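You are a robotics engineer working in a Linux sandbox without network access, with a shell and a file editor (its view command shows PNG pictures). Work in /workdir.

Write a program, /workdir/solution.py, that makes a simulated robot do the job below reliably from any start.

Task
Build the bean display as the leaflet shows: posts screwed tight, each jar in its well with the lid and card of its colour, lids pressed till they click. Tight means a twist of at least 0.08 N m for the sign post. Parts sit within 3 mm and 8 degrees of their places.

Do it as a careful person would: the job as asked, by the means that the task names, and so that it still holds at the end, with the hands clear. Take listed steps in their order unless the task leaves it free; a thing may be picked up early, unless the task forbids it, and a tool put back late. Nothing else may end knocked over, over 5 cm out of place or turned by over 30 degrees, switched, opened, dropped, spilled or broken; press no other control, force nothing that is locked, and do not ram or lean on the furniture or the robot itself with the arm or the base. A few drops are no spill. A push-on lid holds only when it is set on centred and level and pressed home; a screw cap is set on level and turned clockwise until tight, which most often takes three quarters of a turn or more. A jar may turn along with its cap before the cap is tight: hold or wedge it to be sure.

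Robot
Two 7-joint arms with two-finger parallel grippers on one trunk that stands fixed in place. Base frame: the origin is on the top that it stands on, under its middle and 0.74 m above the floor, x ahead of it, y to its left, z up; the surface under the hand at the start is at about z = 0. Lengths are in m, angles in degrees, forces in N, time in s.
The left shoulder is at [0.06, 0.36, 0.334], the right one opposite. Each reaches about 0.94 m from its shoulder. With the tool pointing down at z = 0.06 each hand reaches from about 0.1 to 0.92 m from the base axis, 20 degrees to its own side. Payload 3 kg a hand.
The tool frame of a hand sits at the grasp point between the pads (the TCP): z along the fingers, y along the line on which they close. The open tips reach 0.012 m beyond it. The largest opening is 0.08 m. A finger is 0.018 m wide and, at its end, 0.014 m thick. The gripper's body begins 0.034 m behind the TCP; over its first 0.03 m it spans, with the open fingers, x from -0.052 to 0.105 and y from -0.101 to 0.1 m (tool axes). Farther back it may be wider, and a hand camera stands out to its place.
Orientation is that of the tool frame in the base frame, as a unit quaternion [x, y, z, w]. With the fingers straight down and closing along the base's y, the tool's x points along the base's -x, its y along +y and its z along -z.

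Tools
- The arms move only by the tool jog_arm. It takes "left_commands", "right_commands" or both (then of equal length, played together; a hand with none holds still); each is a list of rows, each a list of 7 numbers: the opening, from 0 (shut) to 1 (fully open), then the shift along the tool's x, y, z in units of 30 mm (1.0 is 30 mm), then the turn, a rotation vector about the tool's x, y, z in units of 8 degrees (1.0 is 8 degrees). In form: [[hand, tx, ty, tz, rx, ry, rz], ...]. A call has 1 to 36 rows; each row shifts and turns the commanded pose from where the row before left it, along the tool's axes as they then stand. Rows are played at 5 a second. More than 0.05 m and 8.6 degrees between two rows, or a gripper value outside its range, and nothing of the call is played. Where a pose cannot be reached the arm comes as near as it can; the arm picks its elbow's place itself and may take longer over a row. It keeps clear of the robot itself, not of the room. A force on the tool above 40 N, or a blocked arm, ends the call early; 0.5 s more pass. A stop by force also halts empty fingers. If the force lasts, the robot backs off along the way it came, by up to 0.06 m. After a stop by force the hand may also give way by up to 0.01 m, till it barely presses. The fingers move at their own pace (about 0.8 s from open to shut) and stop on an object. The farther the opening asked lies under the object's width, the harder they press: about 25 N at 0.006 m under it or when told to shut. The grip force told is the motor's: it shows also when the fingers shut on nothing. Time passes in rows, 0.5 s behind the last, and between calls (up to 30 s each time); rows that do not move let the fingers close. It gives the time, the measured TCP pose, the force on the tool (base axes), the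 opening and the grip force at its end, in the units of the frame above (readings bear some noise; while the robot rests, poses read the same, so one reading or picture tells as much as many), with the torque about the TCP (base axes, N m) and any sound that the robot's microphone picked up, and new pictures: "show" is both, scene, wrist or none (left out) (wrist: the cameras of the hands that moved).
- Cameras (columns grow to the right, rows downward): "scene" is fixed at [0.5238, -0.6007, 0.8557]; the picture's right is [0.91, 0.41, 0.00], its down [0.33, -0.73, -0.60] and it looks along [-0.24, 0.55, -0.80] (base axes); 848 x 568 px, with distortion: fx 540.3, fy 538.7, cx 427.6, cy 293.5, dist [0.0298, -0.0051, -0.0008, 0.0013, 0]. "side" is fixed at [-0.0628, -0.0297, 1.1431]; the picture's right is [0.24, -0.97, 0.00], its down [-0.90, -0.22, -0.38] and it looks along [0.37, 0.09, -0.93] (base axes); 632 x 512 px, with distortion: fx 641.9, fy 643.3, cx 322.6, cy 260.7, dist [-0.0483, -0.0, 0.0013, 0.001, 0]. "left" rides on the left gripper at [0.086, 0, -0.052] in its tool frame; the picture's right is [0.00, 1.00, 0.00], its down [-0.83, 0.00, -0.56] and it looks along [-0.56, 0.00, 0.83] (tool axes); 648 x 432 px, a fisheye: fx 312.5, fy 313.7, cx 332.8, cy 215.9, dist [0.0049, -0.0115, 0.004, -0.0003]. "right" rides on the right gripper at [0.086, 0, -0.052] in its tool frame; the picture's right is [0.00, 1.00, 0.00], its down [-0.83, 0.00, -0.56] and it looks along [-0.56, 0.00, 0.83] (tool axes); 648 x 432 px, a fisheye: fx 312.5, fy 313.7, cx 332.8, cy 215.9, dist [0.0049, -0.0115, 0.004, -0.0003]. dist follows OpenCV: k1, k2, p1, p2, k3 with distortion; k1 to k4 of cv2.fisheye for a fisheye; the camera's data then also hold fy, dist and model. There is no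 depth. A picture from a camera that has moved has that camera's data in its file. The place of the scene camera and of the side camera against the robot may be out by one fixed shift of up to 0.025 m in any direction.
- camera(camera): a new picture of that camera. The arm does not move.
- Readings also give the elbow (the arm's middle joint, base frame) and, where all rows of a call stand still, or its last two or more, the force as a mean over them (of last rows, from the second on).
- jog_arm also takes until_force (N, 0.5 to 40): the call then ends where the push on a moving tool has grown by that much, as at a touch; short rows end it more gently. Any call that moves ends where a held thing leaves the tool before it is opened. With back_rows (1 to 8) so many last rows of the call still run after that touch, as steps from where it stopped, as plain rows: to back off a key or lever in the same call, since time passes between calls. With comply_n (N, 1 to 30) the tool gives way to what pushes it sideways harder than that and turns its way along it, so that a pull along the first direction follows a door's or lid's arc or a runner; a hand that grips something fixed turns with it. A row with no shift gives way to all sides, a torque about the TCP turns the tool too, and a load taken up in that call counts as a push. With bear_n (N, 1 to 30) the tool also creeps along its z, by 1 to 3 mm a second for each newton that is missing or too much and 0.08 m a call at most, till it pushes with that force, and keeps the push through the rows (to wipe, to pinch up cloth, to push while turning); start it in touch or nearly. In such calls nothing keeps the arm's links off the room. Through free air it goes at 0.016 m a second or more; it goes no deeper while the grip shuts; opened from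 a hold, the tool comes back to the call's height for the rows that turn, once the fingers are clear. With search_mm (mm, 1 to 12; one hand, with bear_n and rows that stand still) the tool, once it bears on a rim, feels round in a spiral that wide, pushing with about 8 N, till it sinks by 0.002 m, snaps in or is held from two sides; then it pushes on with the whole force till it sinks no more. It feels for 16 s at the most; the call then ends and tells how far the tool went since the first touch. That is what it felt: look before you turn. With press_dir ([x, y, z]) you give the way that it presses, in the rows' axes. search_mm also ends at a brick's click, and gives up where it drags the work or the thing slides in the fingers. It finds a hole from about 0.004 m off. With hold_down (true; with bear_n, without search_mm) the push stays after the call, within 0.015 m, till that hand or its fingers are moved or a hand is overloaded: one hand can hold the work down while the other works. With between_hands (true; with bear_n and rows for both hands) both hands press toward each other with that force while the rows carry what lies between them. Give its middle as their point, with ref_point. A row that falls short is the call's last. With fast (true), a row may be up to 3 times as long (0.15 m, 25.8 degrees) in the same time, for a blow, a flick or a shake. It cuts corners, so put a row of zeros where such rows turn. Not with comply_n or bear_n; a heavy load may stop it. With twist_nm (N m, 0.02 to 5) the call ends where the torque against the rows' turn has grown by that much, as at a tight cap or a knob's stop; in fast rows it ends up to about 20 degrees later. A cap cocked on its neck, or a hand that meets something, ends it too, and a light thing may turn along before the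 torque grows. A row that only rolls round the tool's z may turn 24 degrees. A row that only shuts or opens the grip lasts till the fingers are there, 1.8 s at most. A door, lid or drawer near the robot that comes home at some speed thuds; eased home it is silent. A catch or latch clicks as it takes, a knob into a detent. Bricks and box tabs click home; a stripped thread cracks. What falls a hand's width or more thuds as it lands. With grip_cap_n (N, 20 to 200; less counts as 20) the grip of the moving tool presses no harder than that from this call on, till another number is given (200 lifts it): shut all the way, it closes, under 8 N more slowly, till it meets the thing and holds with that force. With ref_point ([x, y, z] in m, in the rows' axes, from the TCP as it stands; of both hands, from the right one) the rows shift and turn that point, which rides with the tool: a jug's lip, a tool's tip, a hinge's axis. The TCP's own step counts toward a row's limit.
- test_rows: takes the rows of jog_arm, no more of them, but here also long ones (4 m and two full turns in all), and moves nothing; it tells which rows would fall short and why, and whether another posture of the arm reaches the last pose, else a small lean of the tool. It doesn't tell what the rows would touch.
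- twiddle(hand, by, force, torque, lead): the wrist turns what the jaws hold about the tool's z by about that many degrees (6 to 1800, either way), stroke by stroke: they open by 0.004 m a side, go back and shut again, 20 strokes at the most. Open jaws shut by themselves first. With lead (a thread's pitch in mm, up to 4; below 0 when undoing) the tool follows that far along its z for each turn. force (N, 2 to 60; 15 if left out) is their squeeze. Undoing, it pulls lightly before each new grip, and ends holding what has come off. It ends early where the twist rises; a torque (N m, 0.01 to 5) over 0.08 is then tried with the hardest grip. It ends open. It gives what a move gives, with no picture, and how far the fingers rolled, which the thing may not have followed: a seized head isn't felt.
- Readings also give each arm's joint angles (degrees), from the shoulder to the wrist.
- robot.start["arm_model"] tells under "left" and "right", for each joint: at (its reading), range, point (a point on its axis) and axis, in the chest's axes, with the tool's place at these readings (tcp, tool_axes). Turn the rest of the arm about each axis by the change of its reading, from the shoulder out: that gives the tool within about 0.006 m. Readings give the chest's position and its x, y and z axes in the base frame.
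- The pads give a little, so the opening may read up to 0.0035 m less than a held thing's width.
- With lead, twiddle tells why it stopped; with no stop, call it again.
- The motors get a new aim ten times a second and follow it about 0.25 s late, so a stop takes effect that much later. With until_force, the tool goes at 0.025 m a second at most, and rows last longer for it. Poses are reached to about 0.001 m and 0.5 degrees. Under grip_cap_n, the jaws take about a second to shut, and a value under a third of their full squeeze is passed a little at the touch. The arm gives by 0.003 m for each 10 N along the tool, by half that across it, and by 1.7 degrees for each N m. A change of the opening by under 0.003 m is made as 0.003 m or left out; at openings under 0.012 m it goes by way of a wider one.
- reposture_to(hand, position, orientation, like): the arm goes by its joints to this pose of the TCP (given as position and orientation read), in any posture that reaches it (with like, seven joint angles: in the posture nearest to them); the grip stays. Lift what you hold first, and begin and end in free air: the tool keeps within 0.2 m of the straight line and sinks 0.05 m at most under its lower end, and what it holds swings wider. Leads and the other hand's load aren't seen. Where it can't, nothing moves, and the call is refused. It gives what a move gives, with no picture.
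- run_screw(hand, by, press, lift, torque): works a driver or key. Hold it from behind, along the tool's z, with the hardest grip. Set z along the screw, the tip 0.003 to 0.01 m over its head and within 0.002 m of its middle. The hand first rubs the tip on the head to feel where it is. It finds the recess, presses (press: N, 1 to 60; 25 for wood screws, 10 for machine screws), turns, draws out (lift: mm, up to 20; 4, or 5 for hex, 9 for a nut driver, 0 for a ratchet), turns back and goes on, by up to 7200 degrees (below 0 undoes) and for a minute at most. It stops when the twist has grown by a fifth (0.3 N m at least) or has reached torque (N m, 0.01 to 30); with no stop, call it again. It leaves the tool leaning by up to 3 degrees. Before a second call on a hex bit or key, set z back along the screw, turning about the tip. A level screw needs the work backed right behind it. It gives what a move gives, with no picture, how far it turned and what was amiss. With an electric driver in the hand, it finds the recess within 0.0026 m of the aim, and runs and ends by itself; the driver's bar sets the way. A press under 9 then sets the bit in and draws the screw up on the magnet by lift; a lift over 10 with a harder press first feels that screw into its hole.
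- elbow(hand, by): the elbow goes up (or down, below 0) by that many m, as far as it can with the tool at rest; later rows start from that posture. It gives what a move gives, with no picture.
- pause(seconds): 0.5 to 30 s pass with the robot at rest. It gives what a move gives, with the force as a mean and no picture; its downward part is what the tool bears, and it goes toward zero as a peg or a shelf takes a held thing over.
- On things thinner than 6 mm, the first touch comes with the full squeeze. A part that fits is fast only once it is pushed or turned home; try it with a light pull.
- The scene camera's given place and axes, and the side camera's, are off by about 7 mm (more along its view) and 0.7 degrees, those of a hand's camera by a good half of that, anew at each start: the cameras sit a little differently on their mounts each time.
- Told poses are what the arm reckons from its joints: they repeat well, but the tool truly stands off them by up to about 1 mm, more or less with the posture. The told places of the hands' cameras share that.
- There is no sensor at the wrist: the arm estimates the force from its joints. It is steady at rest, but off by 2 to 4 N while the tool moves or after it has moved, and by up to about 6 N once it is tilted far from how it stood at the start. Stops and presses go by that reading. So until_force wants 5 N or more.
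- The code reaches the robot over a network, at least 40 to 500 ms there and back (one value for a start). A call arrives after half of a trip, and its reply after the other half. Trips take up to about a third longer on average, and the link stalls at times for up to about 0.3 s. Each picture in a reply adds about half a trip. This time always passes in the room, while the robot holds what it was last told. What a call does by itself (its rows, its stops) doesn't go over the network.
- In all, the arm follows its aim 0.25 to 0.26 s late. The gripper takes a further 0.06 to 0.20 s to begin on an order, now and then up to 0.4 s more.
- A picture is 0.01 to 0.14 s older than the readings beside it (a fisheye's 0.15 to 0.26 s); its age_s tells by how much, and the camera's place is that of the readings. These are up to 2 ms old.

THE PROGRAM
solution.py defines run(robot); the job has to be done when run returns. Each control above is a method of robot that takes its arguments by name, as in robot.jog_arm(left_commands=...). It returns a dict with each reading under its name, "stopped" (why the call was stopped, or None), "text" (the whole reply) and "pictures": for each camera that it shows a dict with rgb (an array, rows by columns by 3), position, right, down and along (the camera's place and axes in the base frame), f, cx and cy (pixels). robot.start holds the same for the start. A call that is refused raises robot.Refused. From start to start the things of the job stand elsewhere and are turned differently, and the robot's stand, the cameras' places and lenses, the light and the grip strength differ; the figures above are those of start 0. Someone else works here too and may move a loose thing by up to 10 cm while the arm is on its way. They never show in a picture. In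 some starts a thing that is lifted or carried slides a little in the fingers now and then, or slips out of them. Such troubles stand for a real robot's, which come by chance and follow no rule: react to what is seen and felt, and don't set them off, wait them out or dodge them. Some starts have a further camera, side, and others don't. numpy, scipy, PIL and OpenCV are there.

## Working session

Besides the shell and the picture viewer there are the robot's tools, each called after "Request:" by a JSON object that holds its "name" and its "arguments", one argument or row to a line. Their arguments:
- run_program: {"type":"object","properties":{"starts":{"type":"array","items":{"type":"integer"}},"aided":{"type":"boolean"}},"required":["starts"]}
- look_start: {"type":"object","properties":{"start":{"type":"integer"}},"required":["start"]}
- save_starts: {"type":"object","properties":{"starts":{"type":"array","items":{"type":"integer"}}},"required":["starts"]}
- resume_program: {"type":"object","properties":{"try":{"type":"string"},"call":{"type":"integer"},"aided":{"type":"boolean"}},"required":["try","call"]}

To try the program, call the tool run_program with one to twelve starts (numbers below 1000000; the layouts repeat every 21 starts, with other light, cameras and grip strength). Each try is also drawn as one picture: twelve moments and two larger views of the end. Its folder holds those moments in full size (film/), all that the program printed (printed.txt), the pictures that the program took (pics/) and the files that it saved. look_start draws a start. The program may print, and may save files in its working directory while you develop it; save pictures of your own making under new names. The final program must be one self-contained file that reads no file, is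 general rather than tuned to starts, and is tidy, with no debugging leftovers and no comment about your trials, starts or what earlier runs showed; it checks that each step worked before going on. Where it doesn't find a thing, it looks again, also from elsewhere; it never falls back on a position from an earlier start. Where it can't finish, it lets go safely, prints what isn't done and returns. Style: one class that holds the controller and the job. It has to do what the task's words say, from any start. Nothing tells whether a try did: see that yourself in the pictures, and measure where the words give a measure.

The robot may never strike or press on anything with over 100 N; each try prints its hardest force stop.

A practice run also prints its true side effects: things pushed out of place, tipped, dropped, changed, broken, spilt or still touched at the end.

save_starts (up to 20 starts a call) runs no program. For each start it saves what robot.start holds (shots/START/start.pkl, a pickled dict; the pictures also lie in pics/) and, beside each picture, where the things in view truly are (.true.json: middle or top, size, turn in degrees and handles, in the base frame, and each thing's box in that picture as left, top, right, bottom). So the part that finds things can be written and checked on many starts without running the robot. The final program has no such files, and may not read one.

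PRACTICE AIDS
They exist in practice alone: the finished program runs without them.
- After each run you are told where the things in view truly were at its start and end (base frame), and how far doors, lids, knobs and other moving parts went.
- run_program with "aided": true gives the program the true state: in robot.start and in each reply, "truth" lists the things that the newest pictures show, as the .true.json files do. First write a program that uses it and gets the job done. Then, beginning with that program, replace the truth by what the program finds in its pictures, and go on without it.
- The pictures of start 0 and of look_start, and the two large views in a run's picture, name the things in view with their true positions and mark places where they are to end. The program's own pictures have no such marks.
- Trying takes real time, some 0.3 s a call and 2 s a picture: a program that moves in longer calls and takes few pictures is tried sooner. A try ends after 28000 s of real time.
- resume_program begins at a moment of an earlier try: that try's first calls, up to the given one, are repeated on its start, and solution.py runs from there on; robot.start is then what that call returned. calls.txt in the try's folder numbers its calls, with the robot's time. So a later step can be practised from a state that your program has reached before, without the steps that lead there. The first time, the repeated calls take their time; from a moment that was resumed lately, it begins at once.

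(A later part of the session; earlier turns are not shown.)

```bash
cd /workdir && for f in p1_geom p2_vision p3_motion p4_look p5_plan p6_handle p7_job p9_run; do diff -u dev_061/$f.py dev/$f.py; done
```

```text
--- dev_061/p1_geom.py	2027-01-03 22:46:47.934608322 +0000
+++ dev/p1_geom.py	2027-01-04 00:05:46.435899125 +0000
@@ -297,6 +297,13 @@
     return altered(thing, p=thing.p - UP * min(s.centre[2] - np.abs(R[2]) @ s.half for s in bulk_of(thing)))
 
 
+def lodged(thing, solids):
+    """A copy of a thing that falls, where it first comes near enough to one of the solids to be caught."""
+    balls, falls = balls_of(thing.kind), np.arange(0, 0.8, 0.005)[:, None] * UP
+    gaps = gap_to(solids, (thing.p - falls)[:, None] + balls[:, :3] @ thing.R.T, balls[:, 3])
+    return altered(thing, p=thing.p - falls[np.argmax(gaps < 0.02)])
+
+
 def is_fallen(thing):
     return lean(thing.R) > 25
 
--- dev_061/p2_vision.py	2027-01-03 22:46:47.934651905 +0000
+++ dev/p2_vision.py	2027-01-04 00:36:56.502991986 +0000
@@ -406,19 +406,22 @@
             for roll in range(0, 180, 30 if kind == "card" else 180)]
 
 
+def leads(views, thing, known):
+    """The points where a fallen thing's middle may be, each with the ways in which it may be turned."""
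+    if thing.kind != "sign":
+        return [(point, attitudes(thing.kind)) for point in crossings(views, thing, known)]
+    turns = np.array([spin(EX, slope) @ spin(EY, tip) for slope in (0, 8, -8) for tip in range(-60, 91, 30)])
+    bars = {z: find_bar(views, "sign", "dark", (0.015, SIGN_HALF[1]), z) for z in np.arange(0.01, 0.22, 0.02)}
+    return [(bar.p + z * UP, bar.R @ turns) for z, bar in bars.items()]
+
+
 def search_fallen(views, thing, solids, known):
     """The poses, in any attitude, that the views agree on for a thing."""
     def tumbled(near, guess, error):
         freedom = pivoting(guess, middle_of(guess), error * np.eye(3), 1000 * error * np.eye(3))
         return fit(near, guess, freedom, error, solids)
 
-    if thing.kind == "sign":
-        rough = find_bar(views, "sign", "dark", SIGN_HALF[:0:-1], 2 * SIGN_HALF[0])
-        points = [rough.p + SIGN_HALF[0] * UP + shift * rough.R[:, 0] for shift in (0, 0.01, -0.01)]
-        turns = [rough.R @ spin(EY, tip) for tip in (70, 90, 110)]
-    else:
-        points, turns = crossings(views, thing, known), attitudes(thing.kind)
-    for point in points:
+    for point, turns in leads(views, thing, known):
         near = nearest_views(views, point, 6)
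         guesses = [guess for guess in (centred_at(thing, np.maximum(point, [-1, -1, 0.002]), R) for R in turns)
                    if (OUTLINES[thing.kind].point @ guess.R[2]).min() + guess.p[2] > -0.016]
--- dev_061/p3_motion.py	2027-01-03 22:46:47.934685911 +0000
+++ dev/p3_motion.py	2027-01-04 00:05:46.435288842 +0000
@@ -14,6 +14,7 @@
         self.things = []
         self.sites = []
         self.berths = []
+        self.doubts = list(UNSEEN)
         self.balked = {hand: [] for hand in HANDS}
         self.trail = {hand: [] for hand in HANDS}
         self.base = None
@@ -23,7 +24,6 @@
         self.watcher = None
         self.grey = {}
         self.heard = ""
-        self.surveyed = False
         self.random = np.random.default_rng(0)
 
     # ------------------------------------------------------------------------------------ readings
@@ -100,11 +100,11 @@
                 for piece in bulk_of(thing) if within is None or distance_to(piece, within) > 0.01]
 
     def solids(self, without=()):
-        """All that an arm must keep off; the wall on the right and the next bench lie by the base."""
+        """All that an arm must keep off, or may have to; the wall on the right and the next bench lie by the base."""
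         middle = self.base.p[1] if self.base else 0.08
         sides = [solid([0.3, min(middle - 0.72, -0.62) - 0.5, 0.5], [1.5, 0.5, 1]),
                  solid([0.3, middle + 0.74 + 0.5, 0], [1.5, 0.5, 0.35])]
-        return [self.table] + WALLS + MAST + sides + self.bulks(without) + ([] if self.surveyed else UNSEEN)
+        return [self.table] + WALLS + MAST + sides + self.bulks(without) + self.doubts
 
     def load_balls(self, hand):
         """The hand and what it holds, with room for that to slide down, in the tool frame."""
@@ -276,7 +276,10 @@
         return stops is not None and all(self.hop(hand, q) for q in stops)
 
     def hop(self, hand, q, halvings=2):
-        """Goes by the joints to a near posture; in shorter hops if the robot refuses."""
+        """Goes by the joints to a near posture; in shorter hops if the robot refuses.
+
+        Where the hand runs into something, all the room around and beneath it is in doubt.
+        """
         p, R = tool_pose(self.arms[hand], q[None])
         self.watcher = None if self.watcher == hand else self.watcher
         try:
@@ -285,5 +288,8 @@
         except self.robot.Refused:
             return halvings > 0 and all(self.hop(hand, stop, halvings - 1) for stop in ((self.joints(hand) + q) / 2, q))
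         self.aim[hand] = self.pose(hand) if reply["stopped"] else (p[0], R[0])
+        if MISHAPS[0] in str(reply["stopped"]):
+            x, y, z = self.pose(hand)[0]
+            self.doubts.append(cylinder(2 * HAND_RADIUS, -z, z, x, y))
         self.trail[hand].append(self.joints(hand))
         return not reply["stopped"]
--- dev_061/p4_look.py	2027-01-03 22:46:47.934708917 +0000
+++ dev/p4_look.py	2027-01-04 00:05:46.434772747 +0000
@@ -168,7 +168,7 @@
                 thing.host = self.things[-1]
                 self.berths.append(altered(thing))
         self.table = table_from(find_table_edge(views))
-        self.surveyed = True
+        self.doubts = []
 
     def read_leaflet(self, discs):
         """Takes the colours' order, from left to right, and the leaflet's own place from its view from above."""
--- dev_061/p6_handle.py	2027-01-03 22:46:47.934748505 +0000
+++ dev/p6_handle.py	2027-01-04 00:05:46.437316629 +0000
@@ -119,6 +119,7 @@
             for more in itertools.chain(close, self.sweep()):
                 views += [view for view in more if view]
                 if len(views) > 1 and any(more) and self.recognise(views[-8:], thing):
+                    self.doubts = []
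                     return self.review(views[-8:], thing)
         raise RuntimeError(f"the {name_of(thing)} was lost")
 
@@ -317,9 +318,10 @@
         return "snap" in self.heard or "click" in self.heard
 
     def click(self, hand):
-        """Presses the held lid harder and harder until it is heard to snap on; whether it was."""
+        """Presses the held lid slowly, harder and harder, until it is heard to snap on; whether it was."""
         for force in CLICK_FORCES:
-            self.bear(hand, force)
+            self.move(hand, self.aim[hand][0] - (GIVE * force + 0.006) * UP, step=0.0006, until_force=force)
+            self.set_push(hand, 0)
             if self.snapped():
                 return True
         return False
--- dev_061/p7_job.py	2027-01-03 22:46:47.934771702 +0000
+++ dev/p7_job.py	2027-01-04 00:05:46.436603434 +0000
@@ -302,6 +302,7 @@
             if self.holds(hand, thing.kind):
                 raise RuntimeError(f"the {name_of(thing)} could be neither seated nor put down")
             self.in_hands()
+            self.doubts += bulk_of(lodged(thing, self.solids()), 0.01)
             self.held[hand], thing.p = None, thing.p * [1, 1, 0]
         self.relocate(thing)
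         return False
@@ -349,7 +350,7 @@
     def do_step(self, kind):
         """Builds in all the parts of one kind."""
         for _ in range(14):
-            sites = self.open_sites(kind)
+            sites, self.doubts = self.open_sites(kind), []
             thing, plan = self.choose(sites)
             fallen = next(filter(is_fallen, self.all_of(kind)), None)
             if kind == "card" and fallen and not plan:
```

```bash
cd /workdir && sed -n 330,483p dev/p2_vision.py && sed -n 1,135p dev/p6_handle.py && cat dev/stest.py
```

```text
         "post": ("brass", 0.148, 3e-5, 9e-4, HOLDER_TOP), "disc": ("own", DISC_HEIGHT, 1e-4, 9e-4, DISC_HEIGHT)}
# The kinds with one open end: the heights of that and of the other end, and the radius of what shows there.
ENDS = {"jar": ((0.058, 0.003), 0.015), "lid": ((0.0, LID_HEIGHT), 0.022)}
# From the middle outward, an open end's brightness varies by more than this share.
UNEVEN = 0.14


def patches(view, kind, colour):
    """The rays to the patches of a kind's paint, and how near and how far each may be for its size."""
    paint, _, least, greatest, _ = SPOTS[kind]
    mask = view.maps[colour if paint == "own" else paint] > 127
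    _, _, blobs, middles = cv2.connectedComponentsWithStats(mask.astype(np.uint8))
    ranges = view.focal[0] * np.sqrt([least, greatest] / blobs[1:, [cv2.CC_STAT_AREA]])
    rays = rays_through(view, middles[1:])
    return [(ray, near, min(far, 0.62)) for ray, (near, far) in zip(rays, ranges) if near < 0.62]


def spot(view, kind, colour, solids):
    """All that may be a standing thing of this kind and colour in one view."""
    _, height, _, _, floor = SPOTS[kind]
    found = []
    for ray, near, far in patches(view, kind, colour):
        away = (height - view.p[2]) / min(ray[2], -0.05)
        p = view.p + away * ray
        if near < away < far and -0.06 < p[0] < 0.7:
            p = np.r_[p[:2] + (kind == "jar") * 0.7 * JAR_RADIUS * unit(ray[:2]), floor]
            guess = part(kind, p, spin(EY, LEAFLET_LEAN - 90) if kind == "disc" else np.eye(3), colour)
            found.append(fit([view], guess, sliding(guess, 0.015), 0.014, solids))
    return [thing for thing in found if thing.match > 0.45 and thing.cover > 0.4]


def nearest_views(views, point, count):
    views = sorted(views, key=lambda view: np.linalg.norm(view.p - point) + 1 - in_frame(view, project(view, point)))
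    return [view for view in views[:count] if np.linalg.norm(view.p - point) < 0.6] or views[:1]


def search(views, kind, colour, solids):
    """The places where the views agree that a thing of this kind and colour stands, the surest first."""
    if kind == "sign":
        rough = find_bar(views, "sign", "dark", SIGN_HALF[:2], 2 * SIGN_HALF[2])
        spotted = [altered(rough, p=rough.p + shift * rough.R[:, 0]) for shift in (0, 0.009, -0.009, 0.018, -0.018)]
    else:
        spotted = [thing for view in views for thing in spot(view, kind, colour, solids)]
    tried, found = [], []
    for thing in sorted(spotted, key=certainty, reverse=True):
        if all(np.linalg.norm(thing.p - other.p) > 0.005 for other in tried + found) and len(found) < 8:
            tried.append(thing)
            found.append(fit(nearest_views(views, thing.p, 12), thing, sliding(thing, 0.005), 0.005, solids))
    found.sort(key=certainty, reverse=True)
    return [t for i, t in enumerate(found) if all(np.linalg.norm(t.p - other.p) > 0.018 for other in found[:i])]


def crossings(views, thing, known):
    """The points, clear of the known solids, where most rays to patches of a thing's paint meet."""
    rays = [(view.p, *patch) for view in views for patch in patches(view, thing.kind, thing.colour)]
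    points = np.zeros((0, 3))
    for (eye, ray, near, far), (eye_b, ray_b, near_b, far_b) in itertools.combinations(rays, 2):
        if ray @ ray_b < 0.97:
            along, along_b, miss = np.linalg.solve(np.c_[ray, -ray_b, unit(np.cross(ray, ray_b))], eye_b - eye)
            point = (eye + along * ray + eye_b + along_b * ray_b) / 2
            if near < along < far and near_b < along_b < far_b and abs(miss) < 0.012 and -0.008 < point[2] < 0.2:
                points = np.vstack([points, point])
    points, chosen = points[gap_to(known, points[:, None], np.zeros(1)) > 0.003], []
    while len(points) and len(chosen) < 3:
        together = np.linalg.norm(points[:, None] - points, axis=-1) < 0.02
        cluster = together[together.sum(1).argmax()]
        chosen.append(np.median(points[cluster], 0))
        points = points[~cluster]
    return chosen


def attitudes(kind):
    """The ways in which a thing may lie, some 20 degrees apart; of two that look alike, only one."""
    tips = range(0, 181 if kind in ("post", "finial") else 91, 18)
    return [spin(UP, turn) @ spin(EY, tip) @ spin(UP, roll) for tip in tips
            for turn in np.linspace(0, 360, 1 + round(17 * np.sin(np.radians(tip))), endpoint=False)
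            for roll in range(0, 180, 30 if kind == "card" else 180)]


def leads(views, thing, known):
    """The points where a fallen thing's middle may be, each with the ways in which it may be turned."""
    if thing.kind != "sign":
        return [(point, attitudes(thing.kind)) for point in crossings(views, thing, known)]
    turns = np.array([spin(EX, slope) @ spin(EY, tip) for slope in (0, 8, -8) for tip in range(-60, 91, 30)])
    bars = {z: find_bar(views, "sign", "dark", (0.015, SIGN_HALF[1]), z) for z in np.arange(0.01, 0.22, 0.02)}
    return [(bar.p + z * UP, bar.R @ turns) for z, bar in bars.items()]


def search_fallen(views, thing, solids, known):
    """The poses, in any attitude, that the views agree on for a thing."""
    def tumbled(near, guess, error):
        freedom = pivoting(guess, middle_of(guess), error * np.eye(3), 1000 * error * np.eye(3))
        return fit(near, guess, freedom, error, solids)

    for point, turns in leads(views, thing, known):
        near = nearest_views(views, point, 6)
        guesses = [guess for guess in (centred_at(thing, np.maximum(point, [-1, -1, 0.002]), R) for R in turns)
                   if (OUTLINES[thing.kind].point @ guess.R[2]).min() + guess.p[2] > -0.016]
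        coarse = sorted((tumbled(near[:3], guess, 0.013) for guess in guesses), key=support)
        seen = max((tumbled(near, guess, 0.006) for guess in coarse[-6:]), key=support)
        if thing.kind not in ("card", "sign"):
            seen.R = spin(UP, bearing(seen.R)) @ spin(EY, lean(seen.R))
        upward = max(np.vstack([np.eye(3), -np.eye(3)]), key=seen.R[2].dot)
        flat = laid(seen, middle_of(seen), levelled(seen.R, upward))
        flat = max((fit(near, altered(flat, p=flat.p + floor * UP), sliding(flat, 0.005), 0.005, solids)
                    for floor in (0, HOLDER_TOP, BASE_TOP)), key=support)
        yield flat if flat.match > seen.match - 0.1 else seen


def openness(views, thing, solids):
    """How much the views speak for a thing's open end being where its pose has it; zero if no end shows."""
    (heights, radius), vote = ENDS[thing.kind], 0.0
    spokes = np.linspace(0.5, 1, 7)[:, None, None] * radius * (spin(UP, range(0, 360, 20)) @ EX)
    for view, (sign, height) in itertools.product(views, zip((1, -1), heights)):
        centre = thing.p + height * thing.R[:, 2]
        points, toward = centre + spokes @ thing.R.T, view.p - centre
        pixels = project(view, points)
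        if (unit(centre - middle_of(thing)) @ unit(toward) > 0.35 and np.linalg.norm(toward) < 0.4
                and in_frame(view, pixels).all() and not hidden(view.p, points[-1], view.solids + solids).any()):
            light = sample(view.rgb, pixels).sum(2) + 15
            vote += sign * np.log(0.01 + np.median(np.ptp(light, axis=0)) / light.mean() / UNEVEN)
    return vote


def lettering(views, card, solids):
    """How much the views speak for a card's name being at the top of its pose; zero if no face shows."""
    band, vote = np.moveaxis(np.mgrid[:1, -0.018:0.018:0.001, 0.005:0.016:0.001], 0, -1)[0], 0.0
    for view in views:
        facing = unit(view.p - middle_of(card)) @ card.R[:, 0]
        middle = middle_of(card) + np.sign(facing) * CARD_HALF[0] * card.R[:, 0]
        points = (middle + np.array([band, -band]) @ card.R.T).reshape(2, -1, 3)
        pixels = project(view, points)
        seen = np.all([in_frame(view, some) & ~hidden(view.p, half, view.solids + solids)
                       for some, half in zip(pixels, points)], 0)
        if abs(facing) > 0.35 and np.linalg.norm(view.p - middle) < 0.4 and seen.mean() > 0.4:
            upper, lower = sample(view.rgb, pixels)[:, seen].std(1).sum(1)
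            vote += np.log((upper + 1) / (lower + 1))
    return vote


def right_way_up(views, seen, was, solids):
    """A fitted pose, turned over if its outline was taken end for end; None while that cannot be told.

    A sign topples away from where it was, and a card that leans mostly has its top up.
    """
    if seen.kind in ENDS:
        vote = openness(views, seen, solids)
    elif seen.kind == "card":
        vote = lettering(views, seen, solids) + round(2 * seen.R[2, 2])
    elif seen.kind == "sign" and is_fallen(seen):
        vote = seen.R[:2, 2] @ (middle_of(seen) - was.p)[:2] + 1e-9
    else:
        vote = 1
    return seen if vote > 0 else centred_at(seen, middle_of(seen), seen.R @ spin(EY, 180)) if vote else None

    # ------------------------------------------------------------------------------- keeping track

    def screens(self, thing):
        """The solids that may hide a thing."""
        return self.bulks([thing]) + [piece for other in self.in_hands() if other is not thing
                                      for piece in bulk_of(other, 0.001)]

    def sight(self, views, thing, freedom, error):
        """A copy of a known thing, fitted to views in which it may be off by so much."""
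        return fit(views, thing, freedom, error, self.screens(thing))

    def sight_askew(self, views, thing, hand, site):
        """A copy of a thing over or in a site, under a hand, fitted though it may have slid and tipped.

        It counts as having done so only where the pictures speak against the pose that it should have.
        """
        solids, (tcp, axes) = self.screens(thing), self.pose(hand)
        pivot, play = (tcp, 0.2) if thing is self.held[hand] else (middle_of(thing), 1.5)
        lever = np.linalg.norm(OUTLINES[thing.kind].point @ thing.R.T + thing.p - pivot, axis=1).max()

        def fitted(guess, slack):
            freedom = pivoting(guess, pivot, 0.001 * np.vstack([axes.T, slack * UP]),
                               axes.T * [[play], [max(slack, play)], [play]])
            return fit(views, guess, freedom, 0.003 + 0.001 * slack, solids)

        plain = fitted(thing, 1)
        if (1 - plain.match) * plain.samples < 8:
            return plain
        tips = spin(axes[:, 1], min(np.degrees(0.011 / lever), 20) * np.arange(-3, 4))
        fits = [fitted(altered(thing, p=pivot + tip @ (thing.p - pivot) - slide * UP, R=tip @ thing.R), 5)
                for slide in SLIDES if thing.p[2] - slide > site.p[2] - 0.006 for tip in tips]
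        askew = fitted(max((seen for seen in fits if seen.p[2] > site.p[2] - 0.004), key=support, default=plain), 2)
        return askew if askew.match > plain.match + 0.08 and support(askew) > support(plain) + 4 else plain

    def displace(self, thing, p, R):
        """Puts a thing at a new pose, with what it sits on and all else that sits there or is to."""
        origin, turn, bottom = thing.p, spin(UP, heading(R) - heading(thing.R)), root(thing)
        for other in self.things + self.sites + self.berths:
            if root(other) is bottom:
                other.p, other.R = p + turn @ (other.p - origin), turn @ other.R

    def track_base(self, view):
        """Follows the base, which is loose; False if the view shows that it is not where it was."""
        seen = self.sight([view], self.base, free(0.0015, 0.0015, 0, 0, 0, 0.4), 0.003)
        if seen.match > 0.5 and seen.cover > 0.06:
            self.displace(self.base, seen.p, seen.R)
        return seen.match > 0.3 or seen.cover < 0.1

    def note_shove(self, views):
        """Follows the base farther, where the views clearly speak for its having been shoved."""
        still = self.sight(views, self.base, free(0.0005, 0.0005, 0, 0, 0, 0.1), 0.002)
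        shoved = self.sight(views, self.base, free(0.005, 0.005, 0, 0, 0, 1.5), 0.012)
        if shoved.match > max(still.match + 0.12, 0.7) and shoved.cover > 0.3 and apart(shoved, still) > 0.003:
            self.displace(self.base, shoved.p, shoved.R)

    def observe(self, hand, things):
        """Both hands' views of what is under one of them; none if the base is not where it was."""
        across, own = self.watch(hand, things), self.look(hand)
        if across:
            self.note_shove([across, own])
        if not self.track_base(own):
            return []
        return [own, self.register(across)] if across else [own]

    def refind_base(self):
        """Finds the base anew, with all that stands on it, after it was moved."""
        self.report("looking for the base")
        p, R, views = self.base.p, self.base.R, []
        for hand in 2 * [hand for hand in HANDS if self.held[hand] is None]:
            view = self.look_at(hand, p + BASE_TOP * UP, 0.34, views)
            if view:
                views.append(view)
                rough = find_bar(views, "base", "wood", BASE_HALF, BASE_TOP)
                self.displace(self.base, rough.p, rough.R)
                seen = self.sight(views, self.base, sliding(self.base, 0.008), 0.014)
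                if seen.match > 0.6 and seen.cover > 0.35:
                    return self.displace(self.base, seen.p, seen.R)
                self.displace(self.base, p, R)
        raise RuntimeError("the base was lost")

    def recognise(self, views, thing):
        """Whether the views show a thing where it was, in a free seat or anywhere else; notes its pose."""
        was, solids = altered(thing), self.bulks([thing])
        seats = [seat for seat in self.sites + self.berths if seat.kind == thing.kind and not self.standing_on(seat)]
        for seat in seats if is_propped(was) else [was, *seats]:
            settle(thing, seat)
            if self.confirms(views, thing) and certainty(thing) > 0.5:
                return True
        settle(thing, was)
        known = self.bulks([thing, self.base, *self.all_of("holder"), *self.all_of("rack")])

        def surest(poses):
            return max((seen for seen in poses if certainty(seen) > 0.5 and seen.cover > 1.2 and all(
                distance_to(body, middle_of(seen)) > 0 for body in known)), key=certainty, default=None)

        seen = surest(search(views, thing.kind, thing.colour, solids))
        if not seen or seen.match < 0.75:
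            fallen = len(views) > 2 and surest(search_fallen(views, thing, solids, known))
            seen = fallen if not seen or len(views) < 3 or fallen and fallen.match > seen.match + 0.1 else seen
        if seen and seen.kind in ENDS and not openness(views, seen, solids):
            ends = (self.look_at(hand, middle_of(seen), 0.24, (), (-25, -10, 80), seen.R[:, 2]) for hand in HANDS)
            views = [*views, *filter(None, ends)]
        seen = seen and right_way_up(views, seen, was, solids)
        if seen and thing.host is not None and root(thing) is not self.base and lean(seen.R) < 1:
            self.displace(thing, seen.p, seen.R)
        elif seen:
            settle(thing, seen)
        return bool(seen)

    def relocate(self, thing):
        """Finds a thing anew, first round where it was, and then whatever it may have knocked aside."""
        self.report(f"looking for the {name_of(thing)}")
        middle = middle_of(thing) if thing.host else thing.p * [1, 1, 0] + 0.03 * UP
        hands = sorted(HANDS, key=lambda hand: np.linalg.norm(self.pose(hand)[0] - middle))
        for distances in ((0.26, 0.33, 0.3), (0.36, 0.22, 0.28)):
            views = []
            close = ([self.look_at(hand, middle, distance, views)] for hand in hands for distance in distances)
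            for more in itertools.chain(close, self.sweep()):
                views += [view for view in more if view]
                if len(views) > 1 and any(more) and self.recognise(views[-8:], thing):
                    self.doubts = []
                    return self.review(views[-8:], thing)
        raise RuntimeError(f"the {name_of(thing)} was lost")

    def review(self, views, found):
        """Looks for the other loose parts where the views show that they no longer stand."""
        for thing in self.things:
            if thing.kind in STEPS and thing is not found and root(thing) is not self.base:
                seen = self.sight(views, thing, sliding(thing, 0.002), 0.003)
                if seen.match < 0.4 and seen.cover > 1.2:
                    self.recognise(views, thing)

    def confirms(self, views, thing):
        """Whether the views show a thing about where it is thought to be; if so, its place is brought up to date."""
from fake import *
import json,sys
b=state('063_start159','580');b.doubts=[]
def view(n):
    j=json.load(open(f'/workdir/runs/062_start159/pics/{n}.json'));h=n.split('_')[1]
    j['rgb']=cv2.imread(f'/workdir/runs/062_start159/pics/{n}.png')[...,::-1]
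    b.stand=lambda *a,**k:{'pictures':{h:j}}
    v=b.look(h);A=np.array([[0,1,0],[-.827,0,-.562],[-.562,0,.827]]).T
    R=v.told_R@A.T;v.solids=placed(hand_solids(.001 if h=='right' else .03),v.told_p-R@CAMERA_AT,R)+FEET+MAST
    return v
b.look_at=lambda *a,**k:None
t=b.all_of('sign')[0]
for names in (['606_right','608_right','608_right'],['614_left','616_left','620_left'],['606_right','608_right','614_left','616_left','620_left','624_left'],['616_left','620_left','624_left','630_right','637_left','642_right']):
    t.p=np.array([.31,-.15,0]);t.R=b.base.R;t.host=None
    V=[view(n) for n in names];t0=time.time()
    for s in sorted(search_fallen(V,t,b.bulks([t]),[]),key=certainty)[-3:]: print('   ',(middle_of(s)*1000).round(),turn_vector(s.R).round(),round(s.match,2),round(s.cover,1))
    t0=time.time()
    ok=b.recognise(V,t);print(len(V),ok,(middle_of(t)*1000).round(1),turn_vector(t.R).round(1),round(time.time()-t0),'s')
    if ok:
        print('  confirms',b.confirms(V,t),t.match,t.cover);pl=b.plan(t,b.open_sites('sign')[0],b.solids([t]));print('  plan',pl and (pl.hand,pl.cost))
```

```bash
cd /workdir && cat dev/e_head.py dev/e_lib.py dev/e_all.py dev/e_mix.py dev/re.sh dev/res.sh dev/exp.py dev/cl.sh dev/ev.sh
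```

```text
import pickle, sys, traceback, time, base64, zlib
np.set_printoptions(precision=2,suppress=True,linewidth=200)
def mm(v): return (np.array(v)*1000).round(1)
def nm(t): return f"{t.colour or ''} {t.kind}".strip()
def rd(b,h,tag=''): print(f'  [{b.n}]',tag,'tcp',mm(b.pose(h)[0]),'F',b.push(h),'w',b.width(h),'grip',b.readings[h+'_grasp_force'])
class Logged(BeanDisplay):
    def __init__(s,robot):
        super().__init__(robot);s.shots=[];s.n=0;s.cks=0
    def call(s,control,**a):
        try: r=super().call(control,**a)
        except s.robot.Refused as e:
            print(f'   [{s.n}] REFUSED {control}',a.get('hand'),np.array(a.get('like',[])).round(),np.array(a.get('position',[])));raise
        s.n+=1
        if r.get('stopped'):
            h=a.get('hand') or ('left' if 'left_commands' in a else 'right')
            print(f'   [{s.n}] {control}',h,r['stopped'].split(';')[0].replace('the force on the tool changed by as much as was asked','FORCE'),mm(s.pose(h)[0]),s.push(h))
        if r.get('heard'): print(f'   [{s.n}] heard',r['heard'])
        if 'search_mm' in a or control=='twiddle': print('      ',{k:v for k,v in r.items() if not k.startswith(('left','right','chest','pictures','text','arm_model','truth','stopped'))})
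        return r
    def jog(s,hand,rows,**o):
        p,R=s.aim[hand]
        for shift,turn in rows: p,R=p+R@shift,R@turn_matrix(turn)
        r=super().jog(hand,rows,**o);q,S=s.pose(hand)
        if not r['stopped'] and 'bear_n' not in o and sys._getframe(1).f_code.co_name!='set_push' and (np.linalg.norm(q-p)>.003 or np.linalg.norm(turn_vector(S@R.T))>1.5):
            print(f'   [{s.n}] SHORT',hand,'by',mm(q-p),turn_vector(S@R.T),'at',mm(q),'q',s.joints(hand),'|',[l for l in r['text'].split('\n') if not l.startswith(('left_','right_','chest','clock')) and 'joints allow' not in l])
        return r
    def look(s,hand):
        v=super().look(hand);r=s.readings
        pic={**r['pictures'][hand],'rgb':None}
        s.in_hands()
        s.shots.append(dict(tag=str(s.n),cam=hand,pic=pic,read={k:x for k,x in r.items() if k not in('pictures','truth','arm_model')},truth=r.get('truth'),things=pickle.dumps(s.things),held={h:(None if t is None else [i for i,u in enumerate(s.things) if u is t][0]) for h,t in s.held.items()}))
        return v
    def sight(s,views,thing,*a):
        t=super().sight(views,thing,*a);who=sys._getframe(1).f_code.co_name
        if who!='note_shove' and (who!='track_base' or t.match<.7 or np.linalg.norm(t.p-thing.p)>.001): print(f'      #{len(s.shots)-1} {who} {nm(thing)} m{t.match:.2f} c{t.cover:.2f} d{mm(t.p-thing.p)} r{turn_vector(t.R@thing.R.T)}')
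        return t
    def sight_askew(s,views,thing,*a):
        t=super().sight_askew(views,thing,*a);f=sys._getframe(1);who=f.f_code.co_name
        if who=='sight_load': who=f.f_back.f_code.co_name
        c=t.p+t.R[:,2]*{'post':.072,'jar':.031,'lid':.0075,'card':.023,'sign':.0225,'finial':.013}[t.kind];e=''
        T=[u for sh in s.shots[-len(views):] for u in sh['truth'] or [] if u['name'].split()[-1]==t.kind and np.linalg.norm(u['centre']-c)<.04]
        if T: u=min(T,key=lambda u:np.linalg.norm(u['centre']-c));e=f' TRUE{mm(u["centre"]-c)} t{u["tilt"]}'
        print(f'      #{len(s.shots)-1} {who} v{len(views)} m{t.match:.2f} c{t.cover:.2f} d{mm(middle_of(t)-middle_of(thing))} r{np.linalg.norm(turn_vector(t.R@thing.R.T)):.1f} lean{lean(t.R):.1f}{e}')
        return t
    def seen_in(s,hand,site):
        r=super().seen_in(hand,site)
        if not r: print('   NOT SEEN IN',mm(middle_of(s.held[hand])-middle_of(site)))
        return r
    def finish(s,*a):
        r=super().finish(*a)
        if not r: print('   FINISH FALSE')
        return r
    def stow(s,*a):
        print('   STOW');return super().stow(*a)
    def carry_out(s,thing,plan,*a):
        ckpt(s)
        print(f'== {nm(thing)} {mm(thing.p)} -> {mm(plan.site.p)} {plan.hand} pitch {-np.degrees(np.arcsin(-plan.grip.R[0,2])):.0f} grip {mm(-plan.grip.R.T@plan.grip.p)} cost {plan.cost:.1f} t={s.readings["clock"]:.0f} cpu={time.process_time():.0f}')
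        r=super().carry_out(thing,plan,*a)
        if not r: print('   CARRY_OUT FAILED')
        return r
    drops={}
    def fumble(s,hand,when):
        t=s.held[hand]
        if t is not None and s.drops.get(t.kind,[None])[:1]==[when]:
            s.drops[t.kind].pop(0);print('   TEST DROP',nm(t),when,mm(s.pose(hand)[0]))
            s.set_opening(hand,HANDLING[t.kind].width+.008,rows=2);s.set_opening(hand,0,rows=2);return True
    def take(s,thing,stance):
        r=super().take(thing,stance)
        if not r: print('   NOT CAUGHT')
        if r: s.fumble(stance.hand,'rise')
        return r
    def hop(s,hand,*a):
        r=super().hop(hand,*a)
        return r and not s.fumble(hand,'hop')
    def lower(s,hand,site,p,R):
        r=super().lower(hand,site,p,R);print(f'   [{s.n}] lower',r,'off',mm(s.pose(hand)[0]-p),'F',s.push(hand),'w',s.width(hand));return r
    def bear(s,hand,force,**o):
        p=s.pose(hand)[0];r=super().bear(hand,force,**o);print(f'   [{s.n}] bear',force,o,'sank',mm(r-p[2]),'went',mm(s.pose(hand)[0]-p),'F',s.push(hand));return r
    surveyed=property(lambda s: bool(s.all_of('rack')))
    def click(s,hand):
        p,n=s.pose(hand)[0],s.n;r=super().click(hand);print(f'   [{s.n}] click',r,'stages',(s.n-n)/3,'went',mm(s.pose(hand)[0]-p),'F',s.push(hand));return r
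    def press_home(s,hand,card):
        r=super().press_home(hand,card);print('   press_home',r,'top',mm(card.p[2]+.046));return r
    def relocate(s,thing):
        p=thing.p;print('   RELOCATE',nm(thing));super().relocate(thing);print('   FOUND',mm(thing.p-p),'lean',lean(thing.R).round(),round(thing.match,2))
    def drag(s,hand,host,point):
        p=host.p;super().drag(hand,host,point);print(f'   [{s.n}] DRAG',host.kind,mm(host.p-p),s.push(hand))
    def refind_base(s):
        p,h=s.base.p,heading(s.base.R);super().refind_base();print('   REFIND BASE',mm(s.base.p-p),heading(s.base.R)-h)
    def travel(s,hand,goal,*a):
        r=super().travel(hand,goal,*a)
        if not r: print('   TRAVEL FAILED',hand,a,goal.round(),'from',s.joints(hand).round(),'mate',s.joints(s.mate(hand)).round())
        return r
    def tr(b,card):
        c=middle_of(card);T=[u for u in b.readings.get('truth') or [] if u['name'].endswith('card')]
        if T: u=min(T,key=lambda u:np.linalg.norm(u['centre']-c));return f'TRUE{mm(u["centre"]-c)}'
    def shove(s,card):
        ckpt(s);print('SHOVE from',mm(middle_of(card)),bearing(card.R).round(),'tilt',np.degrees(np.arccos(min(1,abs(card.R[2,0])))).round(),s.tr(card));super().shove(card)
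    def nudge(s,t):
        ckpt(s);print('NUDGE',nm(t),mm(middle_of(t)),t.R[:,2]);r=super().nudge(t);print('   NUDGED',r,mm(middle_of(t)));return r
    def note_shove(s,views):
        p=s.base.p;super().note_shove(views)
        if s.base.p is not p: print('   BASE SHOVED',mm(s.base.p-p))
    def scoop(s,card,st):
        print('SCOOP from',mm(middle_of(card)),bearing(card.R).round(),s.tr(card));return super().scoop(card,st)
    def stroke(s,face,shifts,*a):
        st=super().stroke(face,shifts,*a);p,R=st.p[-1],st.R[-1];p0,R0=tool_at(face,st.grip,st.turn)
        print('  stroke',st.hand,'pitch',round(180-lean(R)),len(st.p),'of',len(shifts)-1,'by',mm(p-p0),'turn',heading(R@R0.T).round(),'cost',round(st.cost,1),st.above.round());return st
    def set_push(s,hand,force):
        if sys._getframe(1).f_code.co_name=='shove': rd(s,hand,'rubbed')
        super().set_push(hand,force)
    def state(s): return dict(things=s.things,mount=s.mount,grey=s.grey,order=s.order)
    def dump(s):
        pickle.dump(dict(shots=s.shots[:60],**s.state()),open('data.pkl','wb'))
        for i in range(60,len(s.shots),60): pickle.dump(s.shots[i:i+60],open(f'more_{i:04d}.pkl','wb'))
def ckpt(b,name=None):
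    d={k:v for k,v in b.__dict__.items() if k not in('robot','shots','readings')}
    d['readings']={k:v for k,v in b.readings.items() if k not in('pictures','truth','arm_model')}
    pickle.dump((b.n,d),open(f'ck_{name or b.n}.pkl','wb'));print('-- ckpt',name or b.n,end=' ')
def restore(robot,blob):
    n,d=pickle.loads(zlib.decompress(base64.b64decode(blob)))
    b=Logged.__new__(Logged);b.balked={h:[] for h in HANDS};b.table=table_from(-.088);b.doubts=[];b.__dict__.update(d);b.robot=robot;b.shots=[];b.n=n;return b
def guarded(robot,f):
    out=sys.stdout;sys.stdout=open('log.txt','w',buffering=1);t0=time.process_time()
    b=restore(robot,STATE) if 'STATE' in globals() else Logged(robot)
    try: f(b)
    except Exception:
        traceback.print_exc(file=sys.stdout);print(traceback.format_exc().strip().split('\n')[-1],file=out)
    b.dump();sys.stdout=out;print(len(b.shots),'pics;',b.n,'calls; cpu',round(time.process_time()-t0),'clock',b.readings['clock'],'MB',__import__('resource').getrusage(0).ru_maxrss//1024)

def run(robot):
    def f(b):
        try:
            if not b.surveyed:
                b.survey();ckpt(b,'survey');print(b.order,[(mm(m[:3]),m[3:]) for m in b.mount.values()])
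                for t in b.things: print(nm(t),mm(t.p),round(heading(t.R),1),round(t.match,2),round(t.cover,1))
            if not b.sites: b.lay_out()
            if b.open_sites('post'): b.make_room()
            b.assemble()
            ckpt(b,'end');print('DONE')
        finally:
            b.withdraw()
    guarded(robot,f)
def run(robot):
    rng=np.random.default_rng(int(robot.start['pictures']['scene']['f']*10) if 'pictures' in robot.start and 'scene' in robot.start['pictures'] else 0)
    def f(b):
        try:
            if not b.surveyed:
                b.drops={k:[str(rng.choice(['rise','hop']))] for k in('post','jar','lid','finial')};print(b.drops)
                b.survey();ckpt(b,'survey');print(b.order,[(mm(m[:3]),m[3:]) for m in b.mount.values()])
                for t in b.things: print(nm(t),mm(t.p),round(heading(t.R),1),round(t.match,2),round(t.cover,1))
            if not b.sites: b.lay_out()
            if b.open_sites('post'): b.make_room()
            for k in('post','jar','lid','sign','finial'):
                if k in('sign','finial') and b.open_sites('post') or k=='finial' and b.open_sites('sign'): continue
                if k=='lid': b.sites=[s for s in b.sites if s.kind!='lid' or s.host.thing]
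                try: b.do_step(k)
                except RuntimeError as e: print('STEP FAILED',k,e);b.withdraw()
            ckpt(b,'end');print('DONE')
        finally:
            b.withdraw()
    guarded(robot,f)
#!/bin/bash
# re.sh RUN CKPT KIND [COLOUR to relocate first]
cd /workdir; cat > dev/exp.py <<P
def run(robot):
    def f(b):
        try:
            b.readings.update(robot.start);b.aim={h:b.pose(h) for h in HANDS};b.opening={h:b.width(h) for h in HANDS};b.trail={h:[] for h in HANDS};b.watcher=None;b.drops={}
            for t in b.all_of('$3'):
                if t.colour=='$4': b.relocate(t)
            b.do_step('$3');print('DONE')
        finally:
            b.withdraw()
    guarded(robot,f)
P
dev/res.sh $1 $2 dev/exp.py
#!/bin/bash
# res.sh run ckptname exp.py : builds solution.py with the checkpoint embedded
cd /workdir; dev/build.sh $3
python3 - <<P
import base64,zlib,pickle
raw=open('runs/$1/ck_$2.pkl','rb').read()
open('solution.py','a').write('\nSTATE=%r\n'%base64.b64encode(zlib.compress(raw)).decode())
print('resume at call',pickle.loads(raw)[0])
P
def run(robot):
    def f(b):
        try:
            b.readings.update(robot.start);b.aim={h:b.pose(h) for h in HANDS};b.opening={h:b.width(h) for h in HANDS};b.trail={h:[] for h in HANDS};b.watcher=None;b.drops={}
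            for t in b.all_of('lid'):
                if t.colour=='': b.relocate(t)
            b.do_step('lid');print('DONE')
        finally:
            b.withdraw()
    guarded(robot,f)
#!/bin/bash
grep -v "confirms .* m0\.[0-3]\|track_base\|review\|^  File\|^    [a-z]" runs/$1/log.txt | sed 's/(the readings are from after the stop)//; s/jog_arm [a-z]* stopped in//; s/([a-z]* hand)://; s/the force on the tool//' | cut -c1-150
#!/bin/bash
# notable events of runs
for d in "$@"; do echo "## $d"; awk '/== /{split($0,a,"== ");split(a[2],b," \\[");cur=b[1]} /STOW|NUDGE|SHOVED|RELOCATE|FOUND|FAILED|FALSE|NOT SEEN|REFUSED|REFIND|lower False|press_home False|Error|heard (thud|crack|knock)|above 40|blocked|exceeded/{print cur":"substr($0,1,130)} /(take_aim|seen_in|finish) v/{s=$0;sub(/.* d\[/,"",s);sub(/\].*/,"",s);split(s,v," ");if(v[1]^2+v[2]^2+v[3]^2>12)print cur":"substr($0,6,120)}' runs/$d/log.txt | uniq; done
```

```bash
cd /workdir && sed -n 150,330p dev/p1_geom.py && sed -n 255,329p dev/p2_vision.py
```

```text
def pointing_down(yaw=0.0, pitch=0.0):
    """The tool's axes; a positive pitch lifts the hand camera's side."""
    return spin(UP, yaw) @ np.diag([-1.0, 1.0, -1.0]) @ spin(EY, pitch)


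def solid(centre, half, rounding=0.0, R=np.eye(3)):
    """A box whose upright edges are rounded; with full rounding, a cylinder."""
    return Record(centre=np.array(centre, float), half=np.array(half, float), rounding=rounding, R=R)


def cylinder(radius, low, high, x=0.0, y=0.0):
    return solid([x, y, (low + high) / 2], [radius, radius, (high - low) / 2], radius)


def table_from(edge):
    return altered(solid([edge + 1, 0, -0.5], [1, 1.5, 0.5]), edge=edge)


def placed(solids, p, R):
    return [solid(p + R @ s.centre, s.half, s.rounding, R @ s.R) for s in solids]


def stacked(solids):
    """Many solids as one, with an axis for them in front."""
    return Record(centre=np.array([[s.centre] for s in solids]), half=np.array([[s.half] for s in solids]),
                  rounding=np.array([[s.rounding] for s in solids]), R=np.array([s.R for s in solids]))


def part(kind, p, R=np.eye(3), colour=None):
    """A thing, or a site for one; so much of it is sunk out of sight, and its host is what it sits on."""
    return Record(kind=kind, colour=colour, p=np.array(p, float), R=R, sunk=SLOT_DEPTH * (kind == "card"),
                  match=0.0, cover=0.0, host=None, parked=False)


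def name_of(thing):
    return f"{thing.colour or ''} {thing.kind}".strip()


def distance_to(body, points):
    """The signed distance of points from a solid."""
    q = np.abs((points - body.centre) @ body.R) - body.half
    x, y, z = q[..., 0] + body.rounding, q[..., 1] + body.rounding, q[..., 2]
    flat = np.hypot(np.maximum(x, 0), np.maximum(y, 0)) + np.minimum(np.maximum(x, y), 0) - body.rounding
    return np.hypot(np.maximum(flat, 0), np.maximum(z, 0)) + np.minimum(np.maximum(flat, z), 0)


def gap_to(solids, centres, radii, enough=0.06):
    """For each of many sets of balls, its least distance from the solids, up to what is enough."""
    middle = centres.mean(1)
    extent = (np.linalg.norm(centres - middle[:, None], axis=-1) + radii).max(1)
    least = np.full(len(centres), enough)
    for body, bound in zip(solids, solids and distance_to(stacked(solids), middle) - extent):
        near = bound < least
        if near.any():
            least[near] = np.minimum(least[near], (distance_to(body, centres[near]) - radii).min(1))
    return least


def gap_between(centres, radii, others, other_radii):
    """For each of many sets of balls, its least distance from other balls."""
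    square = ((centres ** 2).sum(-1)[..., None] + (others ** 2).sum(-1)[..., None, :]
              - 2 * centres @ np.swapaxes(others, -1, -2))
    return (np.sqrt(np.maximum(square, 0)) - radii[:, None] - other_radii).min((1, 2))


def balls_in(low, high, radius):
    """Balls (x, y, z, radius) that fill a box."""
    spans = [np.linspace(a + radius, b - radius, int(np.ceil((b - a) / radius / 2 - 0.1)))
             if b - a > 2.2 * radius else [(a + b) / 2] for a, b in zip(low, high)]
    return np.array(np.meshgrid(*spans, [radius])).reshape(4, -1).T


def balls_along(start, end, radius, count):
    return np.c_[np.linspace(start, end, count), np.full(count, radius)]


@functools.lru_cache(64)
def hand_balls(hand, opening):
    """The gripper, its camera and the last link, in the tool frame."""
    pad = opening / 2
    finger = np.vstack([balls_in([-0.009, pad, -0.006], [0.009, pad + 0.0145, 0.012], 0.0025),
                        balls_in([-0.010, pad + 0.004, -0.015], [0.010, pad + 0.020, -0.007], 0.004),
                        balls_in([-0.010, pad + 0.002, -0.034], [0.010, pad + 0.026, -0.017], 0.004)])
    ring = spin(UP, np.arange(0, 360, 30)) @ [0.036, 0.0, -0.114]
    camera = np.array(list(itertools.product((-0.0085, 0.0085), repeat=3))) @ spin(EY, 34) + [0.093, 0, -0.062]
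    return np.vstack([finger, finger * [1, -1, 1, 1], np.c_[ring, np.full(len(ring), 0.009)],
                      np.c_[camera, np.full(len(camera), 0.0065)],
                      balls_in([-0.021, -0.103, -0.046], [0.021, 0.103, -0.034], 0.006),
                      balls_along([0, -0.082, -0.058], [0, 0.082, -0.058], 0.023, 9),
                      balls_along([0, -0.078, -0.094], [0, 0.078, -0.094], 0.026, 8),
                      balls_in([-0.055, -0.018, -0.080], [-0.031, 0.018, -0.042], 0.006),
                      balls_along([0.035, 0, -0.090], [0.07, 0, -0.073], 0.009, 3),
                      [[0.093, 0, -0.062, 0.015], [0, 0, -0.088, 0.034], [0, 0, -0.150, 0.045],
                       [0, SIDE[hand] * 0.062, -0.130, 0.032]]])


# What each kind of thing takes up, in its own frame.
BULK = {
    "base": [solid([0, 0, BASE_TOP / 2], [*BASE_HALF, BASE_TOP / 2], 0.004)],
    "post": [cylinder(WOOD_RADIUS, -STUD, WOOD), cylinder(PIN_RADIUS, WOOD, WOOD + PIN)],
    "jar": [cylinder(JAR_RADIUS, 0, JAR_HEIGHT)],
    "lid": [cylinder(LID_RADIUS, 0, LID_HEIGHT)],
    "card": [solid([0, 0, CARD_HALF[2]], CARD_HALF)],
    "sign": [solid([0, 0, SIGN_HALF[2]], SIGN_HALF)],
    "finial": [cylinder(FINIAL_RADIUS, 0, FINIAL_HEIGHT)],
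    "well": [cylinder(WELL_RADIUS, 0, WELL_DEPTH)],
    "face": [cylinder(CARD_HALF[2], 0, 0)],
    "holder": [solid([0, 0, HOLDER_TOP / 2], [0.023, 0.052, HOLDER_TOP / 2])],
    "rack": [solid([0, 0, 0.008], [0.045, 0.082, 0.008])],
    "leaflet": [solid([0.086, 0, 0.127], [0.005, 0.215, 0.156], R=spin(EY, 33)),
                solid([0.13, 0, 0.03], [0.07, 0.215, 0.03])],
}
# The walls ahead and behind; the robot's mast, and the berth that it gives its arms' feet.
WALLS = [solid([1.215, 0, 0.5], [0.5, 1.5, 1]), solid([-0.95, 0, 0.5], [0.5, 1.5, 1])]
MAST = [cylinder(0.052, 0, 0.07), cylinder(0.04, 0, 0.09), solid([-0.02, 0, 0.096], [0.094, 0.028, 0.013], 0.005),
        solid([-0.09, 0, 0.55], [0.021, 0.021, 0.47], 0.021, spin(EY, -11.3))]
FEET = [piece for x, y, _ in PEDESTALS for piece in (
    cylinder(0.101, 0, 0.158, x, y), cylinder(0.076, 0, 0.3, x, y), cylinder(0.092, 0.2, 0.42, x, y),
    solid([x - 0.078, y, 0.02], [0.085, 0.102, 0.02], 0.01))]
# Round the outer side of its foot an arm is too cramped to work, and the other does not reach.
NOOKS = [cylinder(0.15, 0, 0.158, x, y + 0.05 * np.sign(y)) for x, y, _ in PEDESTALS]
# Until the table has been surveyed, anything may stand here.
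UNSEEN = [solid([0.35, 0, 0.09], [0.4, 0.9, 0.09]), solid([0.67, 0, 0.135], [0.1, 0.9, 0.135])]


def bulk_of(thing, margin=0.0):
    return [solid(s.centre, s.half + margin, s.rounding + margin, s.R)
            for s in placed(BULK[thing.kind], thing.p, thing.R)]


def balls_of(kind):
    """Balls that stand for a thing, in its own frame."""
    return np.vstack([balls_in(s.centre - s.half, s.centre + s.half, max(s.half.min(), 0.005)) for s in BULK[kind]])


def middle_of(thing):
    return thing.p + thing.R @ BULK[thing.kind][-1].centre


def centred_at(thing, middle, R):
    """A copy of a thing, loose, with its middle at a point."""
    return altered(thing, p=middle - R @ BULK[thing.kind][-1].centre, R=R, sunk=0.0, host=None)


def laid(thing, middle, R):
    """A copy of a thing that rests on the table on one of its sides, with its middle over a point."""
    thing = centred_at(thing, middle, R)
    return altered(thing, p=thing.p - UP * min(s.centre[2] - np.abs(R[2]) @ s.half for s in bulk_of(thing)))


def lodged(thing, solids):
    """A copy of a thing that falls, where it first comes near enough to one of the solids to be caught."""
    balls, falls = balls_of(thing.kind), np.arange(0, 0.8, 0.005)[:, None] * UP
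    gaps = gap_to(solids, (thing.p - falls)[:, None] + balls[:, :3] @ thing.R.T, balls[:, 3])
    return altered(thing, p=thing.p - falls[np.argmax(gaps < 0.02)])


def is_fallen(thing):
    return lean(thing.R) > 25


def is_overturned(thing):
    return lean(thing.R) > 155


def is_propped(thing):
    """Whether a thing is on none of its sides, and so must lean on another."""
    return np.abs(thing.R[2]).max() < np.cos(np.radians(8))


def tipped_up(card):
    """A card that juts out over the table's edge, as the fingers will hold it, but drawn farther out."""
    return altered(card, p=card.p + BEYOND * card.R[:, 2], R=spin(UP, bearing(card.R)) @ spin(EY, 90 - SCOOP))


def is_shallow(thing, grip):
    """Whether a grip has a card by no more than its rim."""
    return thing.kind == "card" and -grip.p @ grip.R[:, 2] > 2 * CARD_HALF[2]


def apart(a, b):

def sliding(thing, spread):
    """The freedom of a thing on the table."""
    turns = thing.kind in ("card", "sign", "base") or thing.kind in STEPS and abs(thing.R[2, 2]) < 0.9
    return free(spread, spread, 0, 0, 0, 1000 * spread * turns)


def pivoting(thing, pivot, shifts, turns):
    """The freedom of a thing that may be shifted so, and turned so about a point."""
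    return np.vstack([np.c_[shifts, 0 * shifts], np.c_[np.radians(np.cross(turns, thing.p - pivot)), turns]])


# ----------------------------------------------------------------------------------------- finding

def mounted(view, mount):
    """Puts a view where its camera truly is: off the told place by the mount's shift and turn."""
    view.p, view.R = view.told_p + view.told_R @ mount[:3], view.told_R @ turn_matrix(mount[3:])
    return view


def find_bar(views, kind, paint, half, height):
    """The long flat-topped thing whose top best fills with a paint while its surroundings don't."""
    cell = 0.004
    grid = [0.0, -0.75, height] + cell * np.moveaxis(np.mgrid[:165, :375, :1], 0, -1)[:, :, 0]
    total, count = np.log(0.1), 1.0
    for view in views:
        pixels = project(view, grid)
        seen = in_frame(view, pixels) & (np.linalg.norm(grid - view.p, axis=-1) < 0.6)
        seen[seen] = ~hidden(view.p, grid[seen], view.solids[:5])
        total, count = total + seen * np.log(0.1 + sample(view.maps[paint], pixels) / 255), count + seen
    likeness = np.exp(total / count).astype(np.float32)
    offsets = cell * np.moveaxis(np.mgrid[-55:56, -55:56], 0, -1)
    best = (-np.inf,)
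    for yaw in range(-40, 41, 2):
        local = np.abs(offsets @ spin(UP, yaw)[:2, :2])
        inner, outer = (local < half).all(-1), (local < np.add(half, 0.02)).all(-1)
        kernel = inner / inner.sum() - 0.5 * (outer & ~inner) / (outer & ~inner).sum()
        _, score, _, (column, row) = cv2.minMaxLoc(cv2.filter2D(likeness, -1, kernel, borderType=cv2.BORDER_CONSTANT))
        best = max(best, (score, yaw, row, column))
    return part(kind, grid[best[2], best[3]] * [1, 1, 0], spin(UP, best[1]))


def find_table_edge(views):
    """Where the table ends behind the robot: the line across it along which the views change most."""
    grid = np.moveaxis(np.mgrid[-0.25:-0.02:0.001, -0.7:0.7:0.01, :1], 0, -1)[:, :, 0]
    total, count = 0.0, 20.0
    for view in views:
        pixels = project(view, grid)
        seen = in_frame(view, pixels, 8) & (np.linalg.norm(grid - view.p, axis=-1) < 0.7)
        seen[seen] = ~hidden(view.p, grid[seen], view.solids)
        change = np.linalg.norm(gaussian_filter1d(sample(view.rgb, pixels), 1.5, axis=0, order=1), axis=2)
        total, count = total + (seen * np.sqrt(change)).sum(1), count + seen.sum(1)
    return grid[np.argmax(total / count), 0, 0]


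def solve_mount(views, sightings):
    """The camera's mount, and the base's pose, that best explain where the views showed the base."""
    def misfit(x):
        top, R = x[6:9] + BASE_TOP * UP, spin(UP, x[9])
        errors = [x[:3] / 0.008, x[3:6] / 0.8, [x[8] / 0.0007]]
        for view, seen in zip(views, sightings):
            turn = view.told_R @ turn_matrix(x[3:6]) @ view.R.T
            place = view.told_p + view.told_R @ x[:3] + turn @ (seen.p + BASE_TOP * seen.R[:, 2] - view.p)
            errors += [(place - top) / 0.0005, turn_vector(turn @ seen.R @ R.T) / [0.15, 0.3, 0.08]]
        return np.concatenate(errors)

    guess = np.r_[np.zeros(6), sightings[0].p, heading(sightings[0].R)]
    x = least_squares(misfit, guess, x_scale=[0.005] * 3 + [1] * 3 + [0.005] * 3 + [1], loss="soft_l1").x
    return x[:6], x[6:9], spin(UP, x[9])


# How each kind is spotted: its paint, the height of the paint's middle, the paint's least and greatest
# area, and the height at which the kind stands.
SPOTS = {"jar": ("own", 0.03, 1e-4, 3e-3, 0.0), "lid": ("own", 0.011, 7e-4, 4e-3, 0.0),
         "card": ("own", 0.033, 8e-5, 4e-3, RACK_FLOOR), "finial": ("brass", 0.014, 1.2e-4, 1e-3, 0.0),
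```

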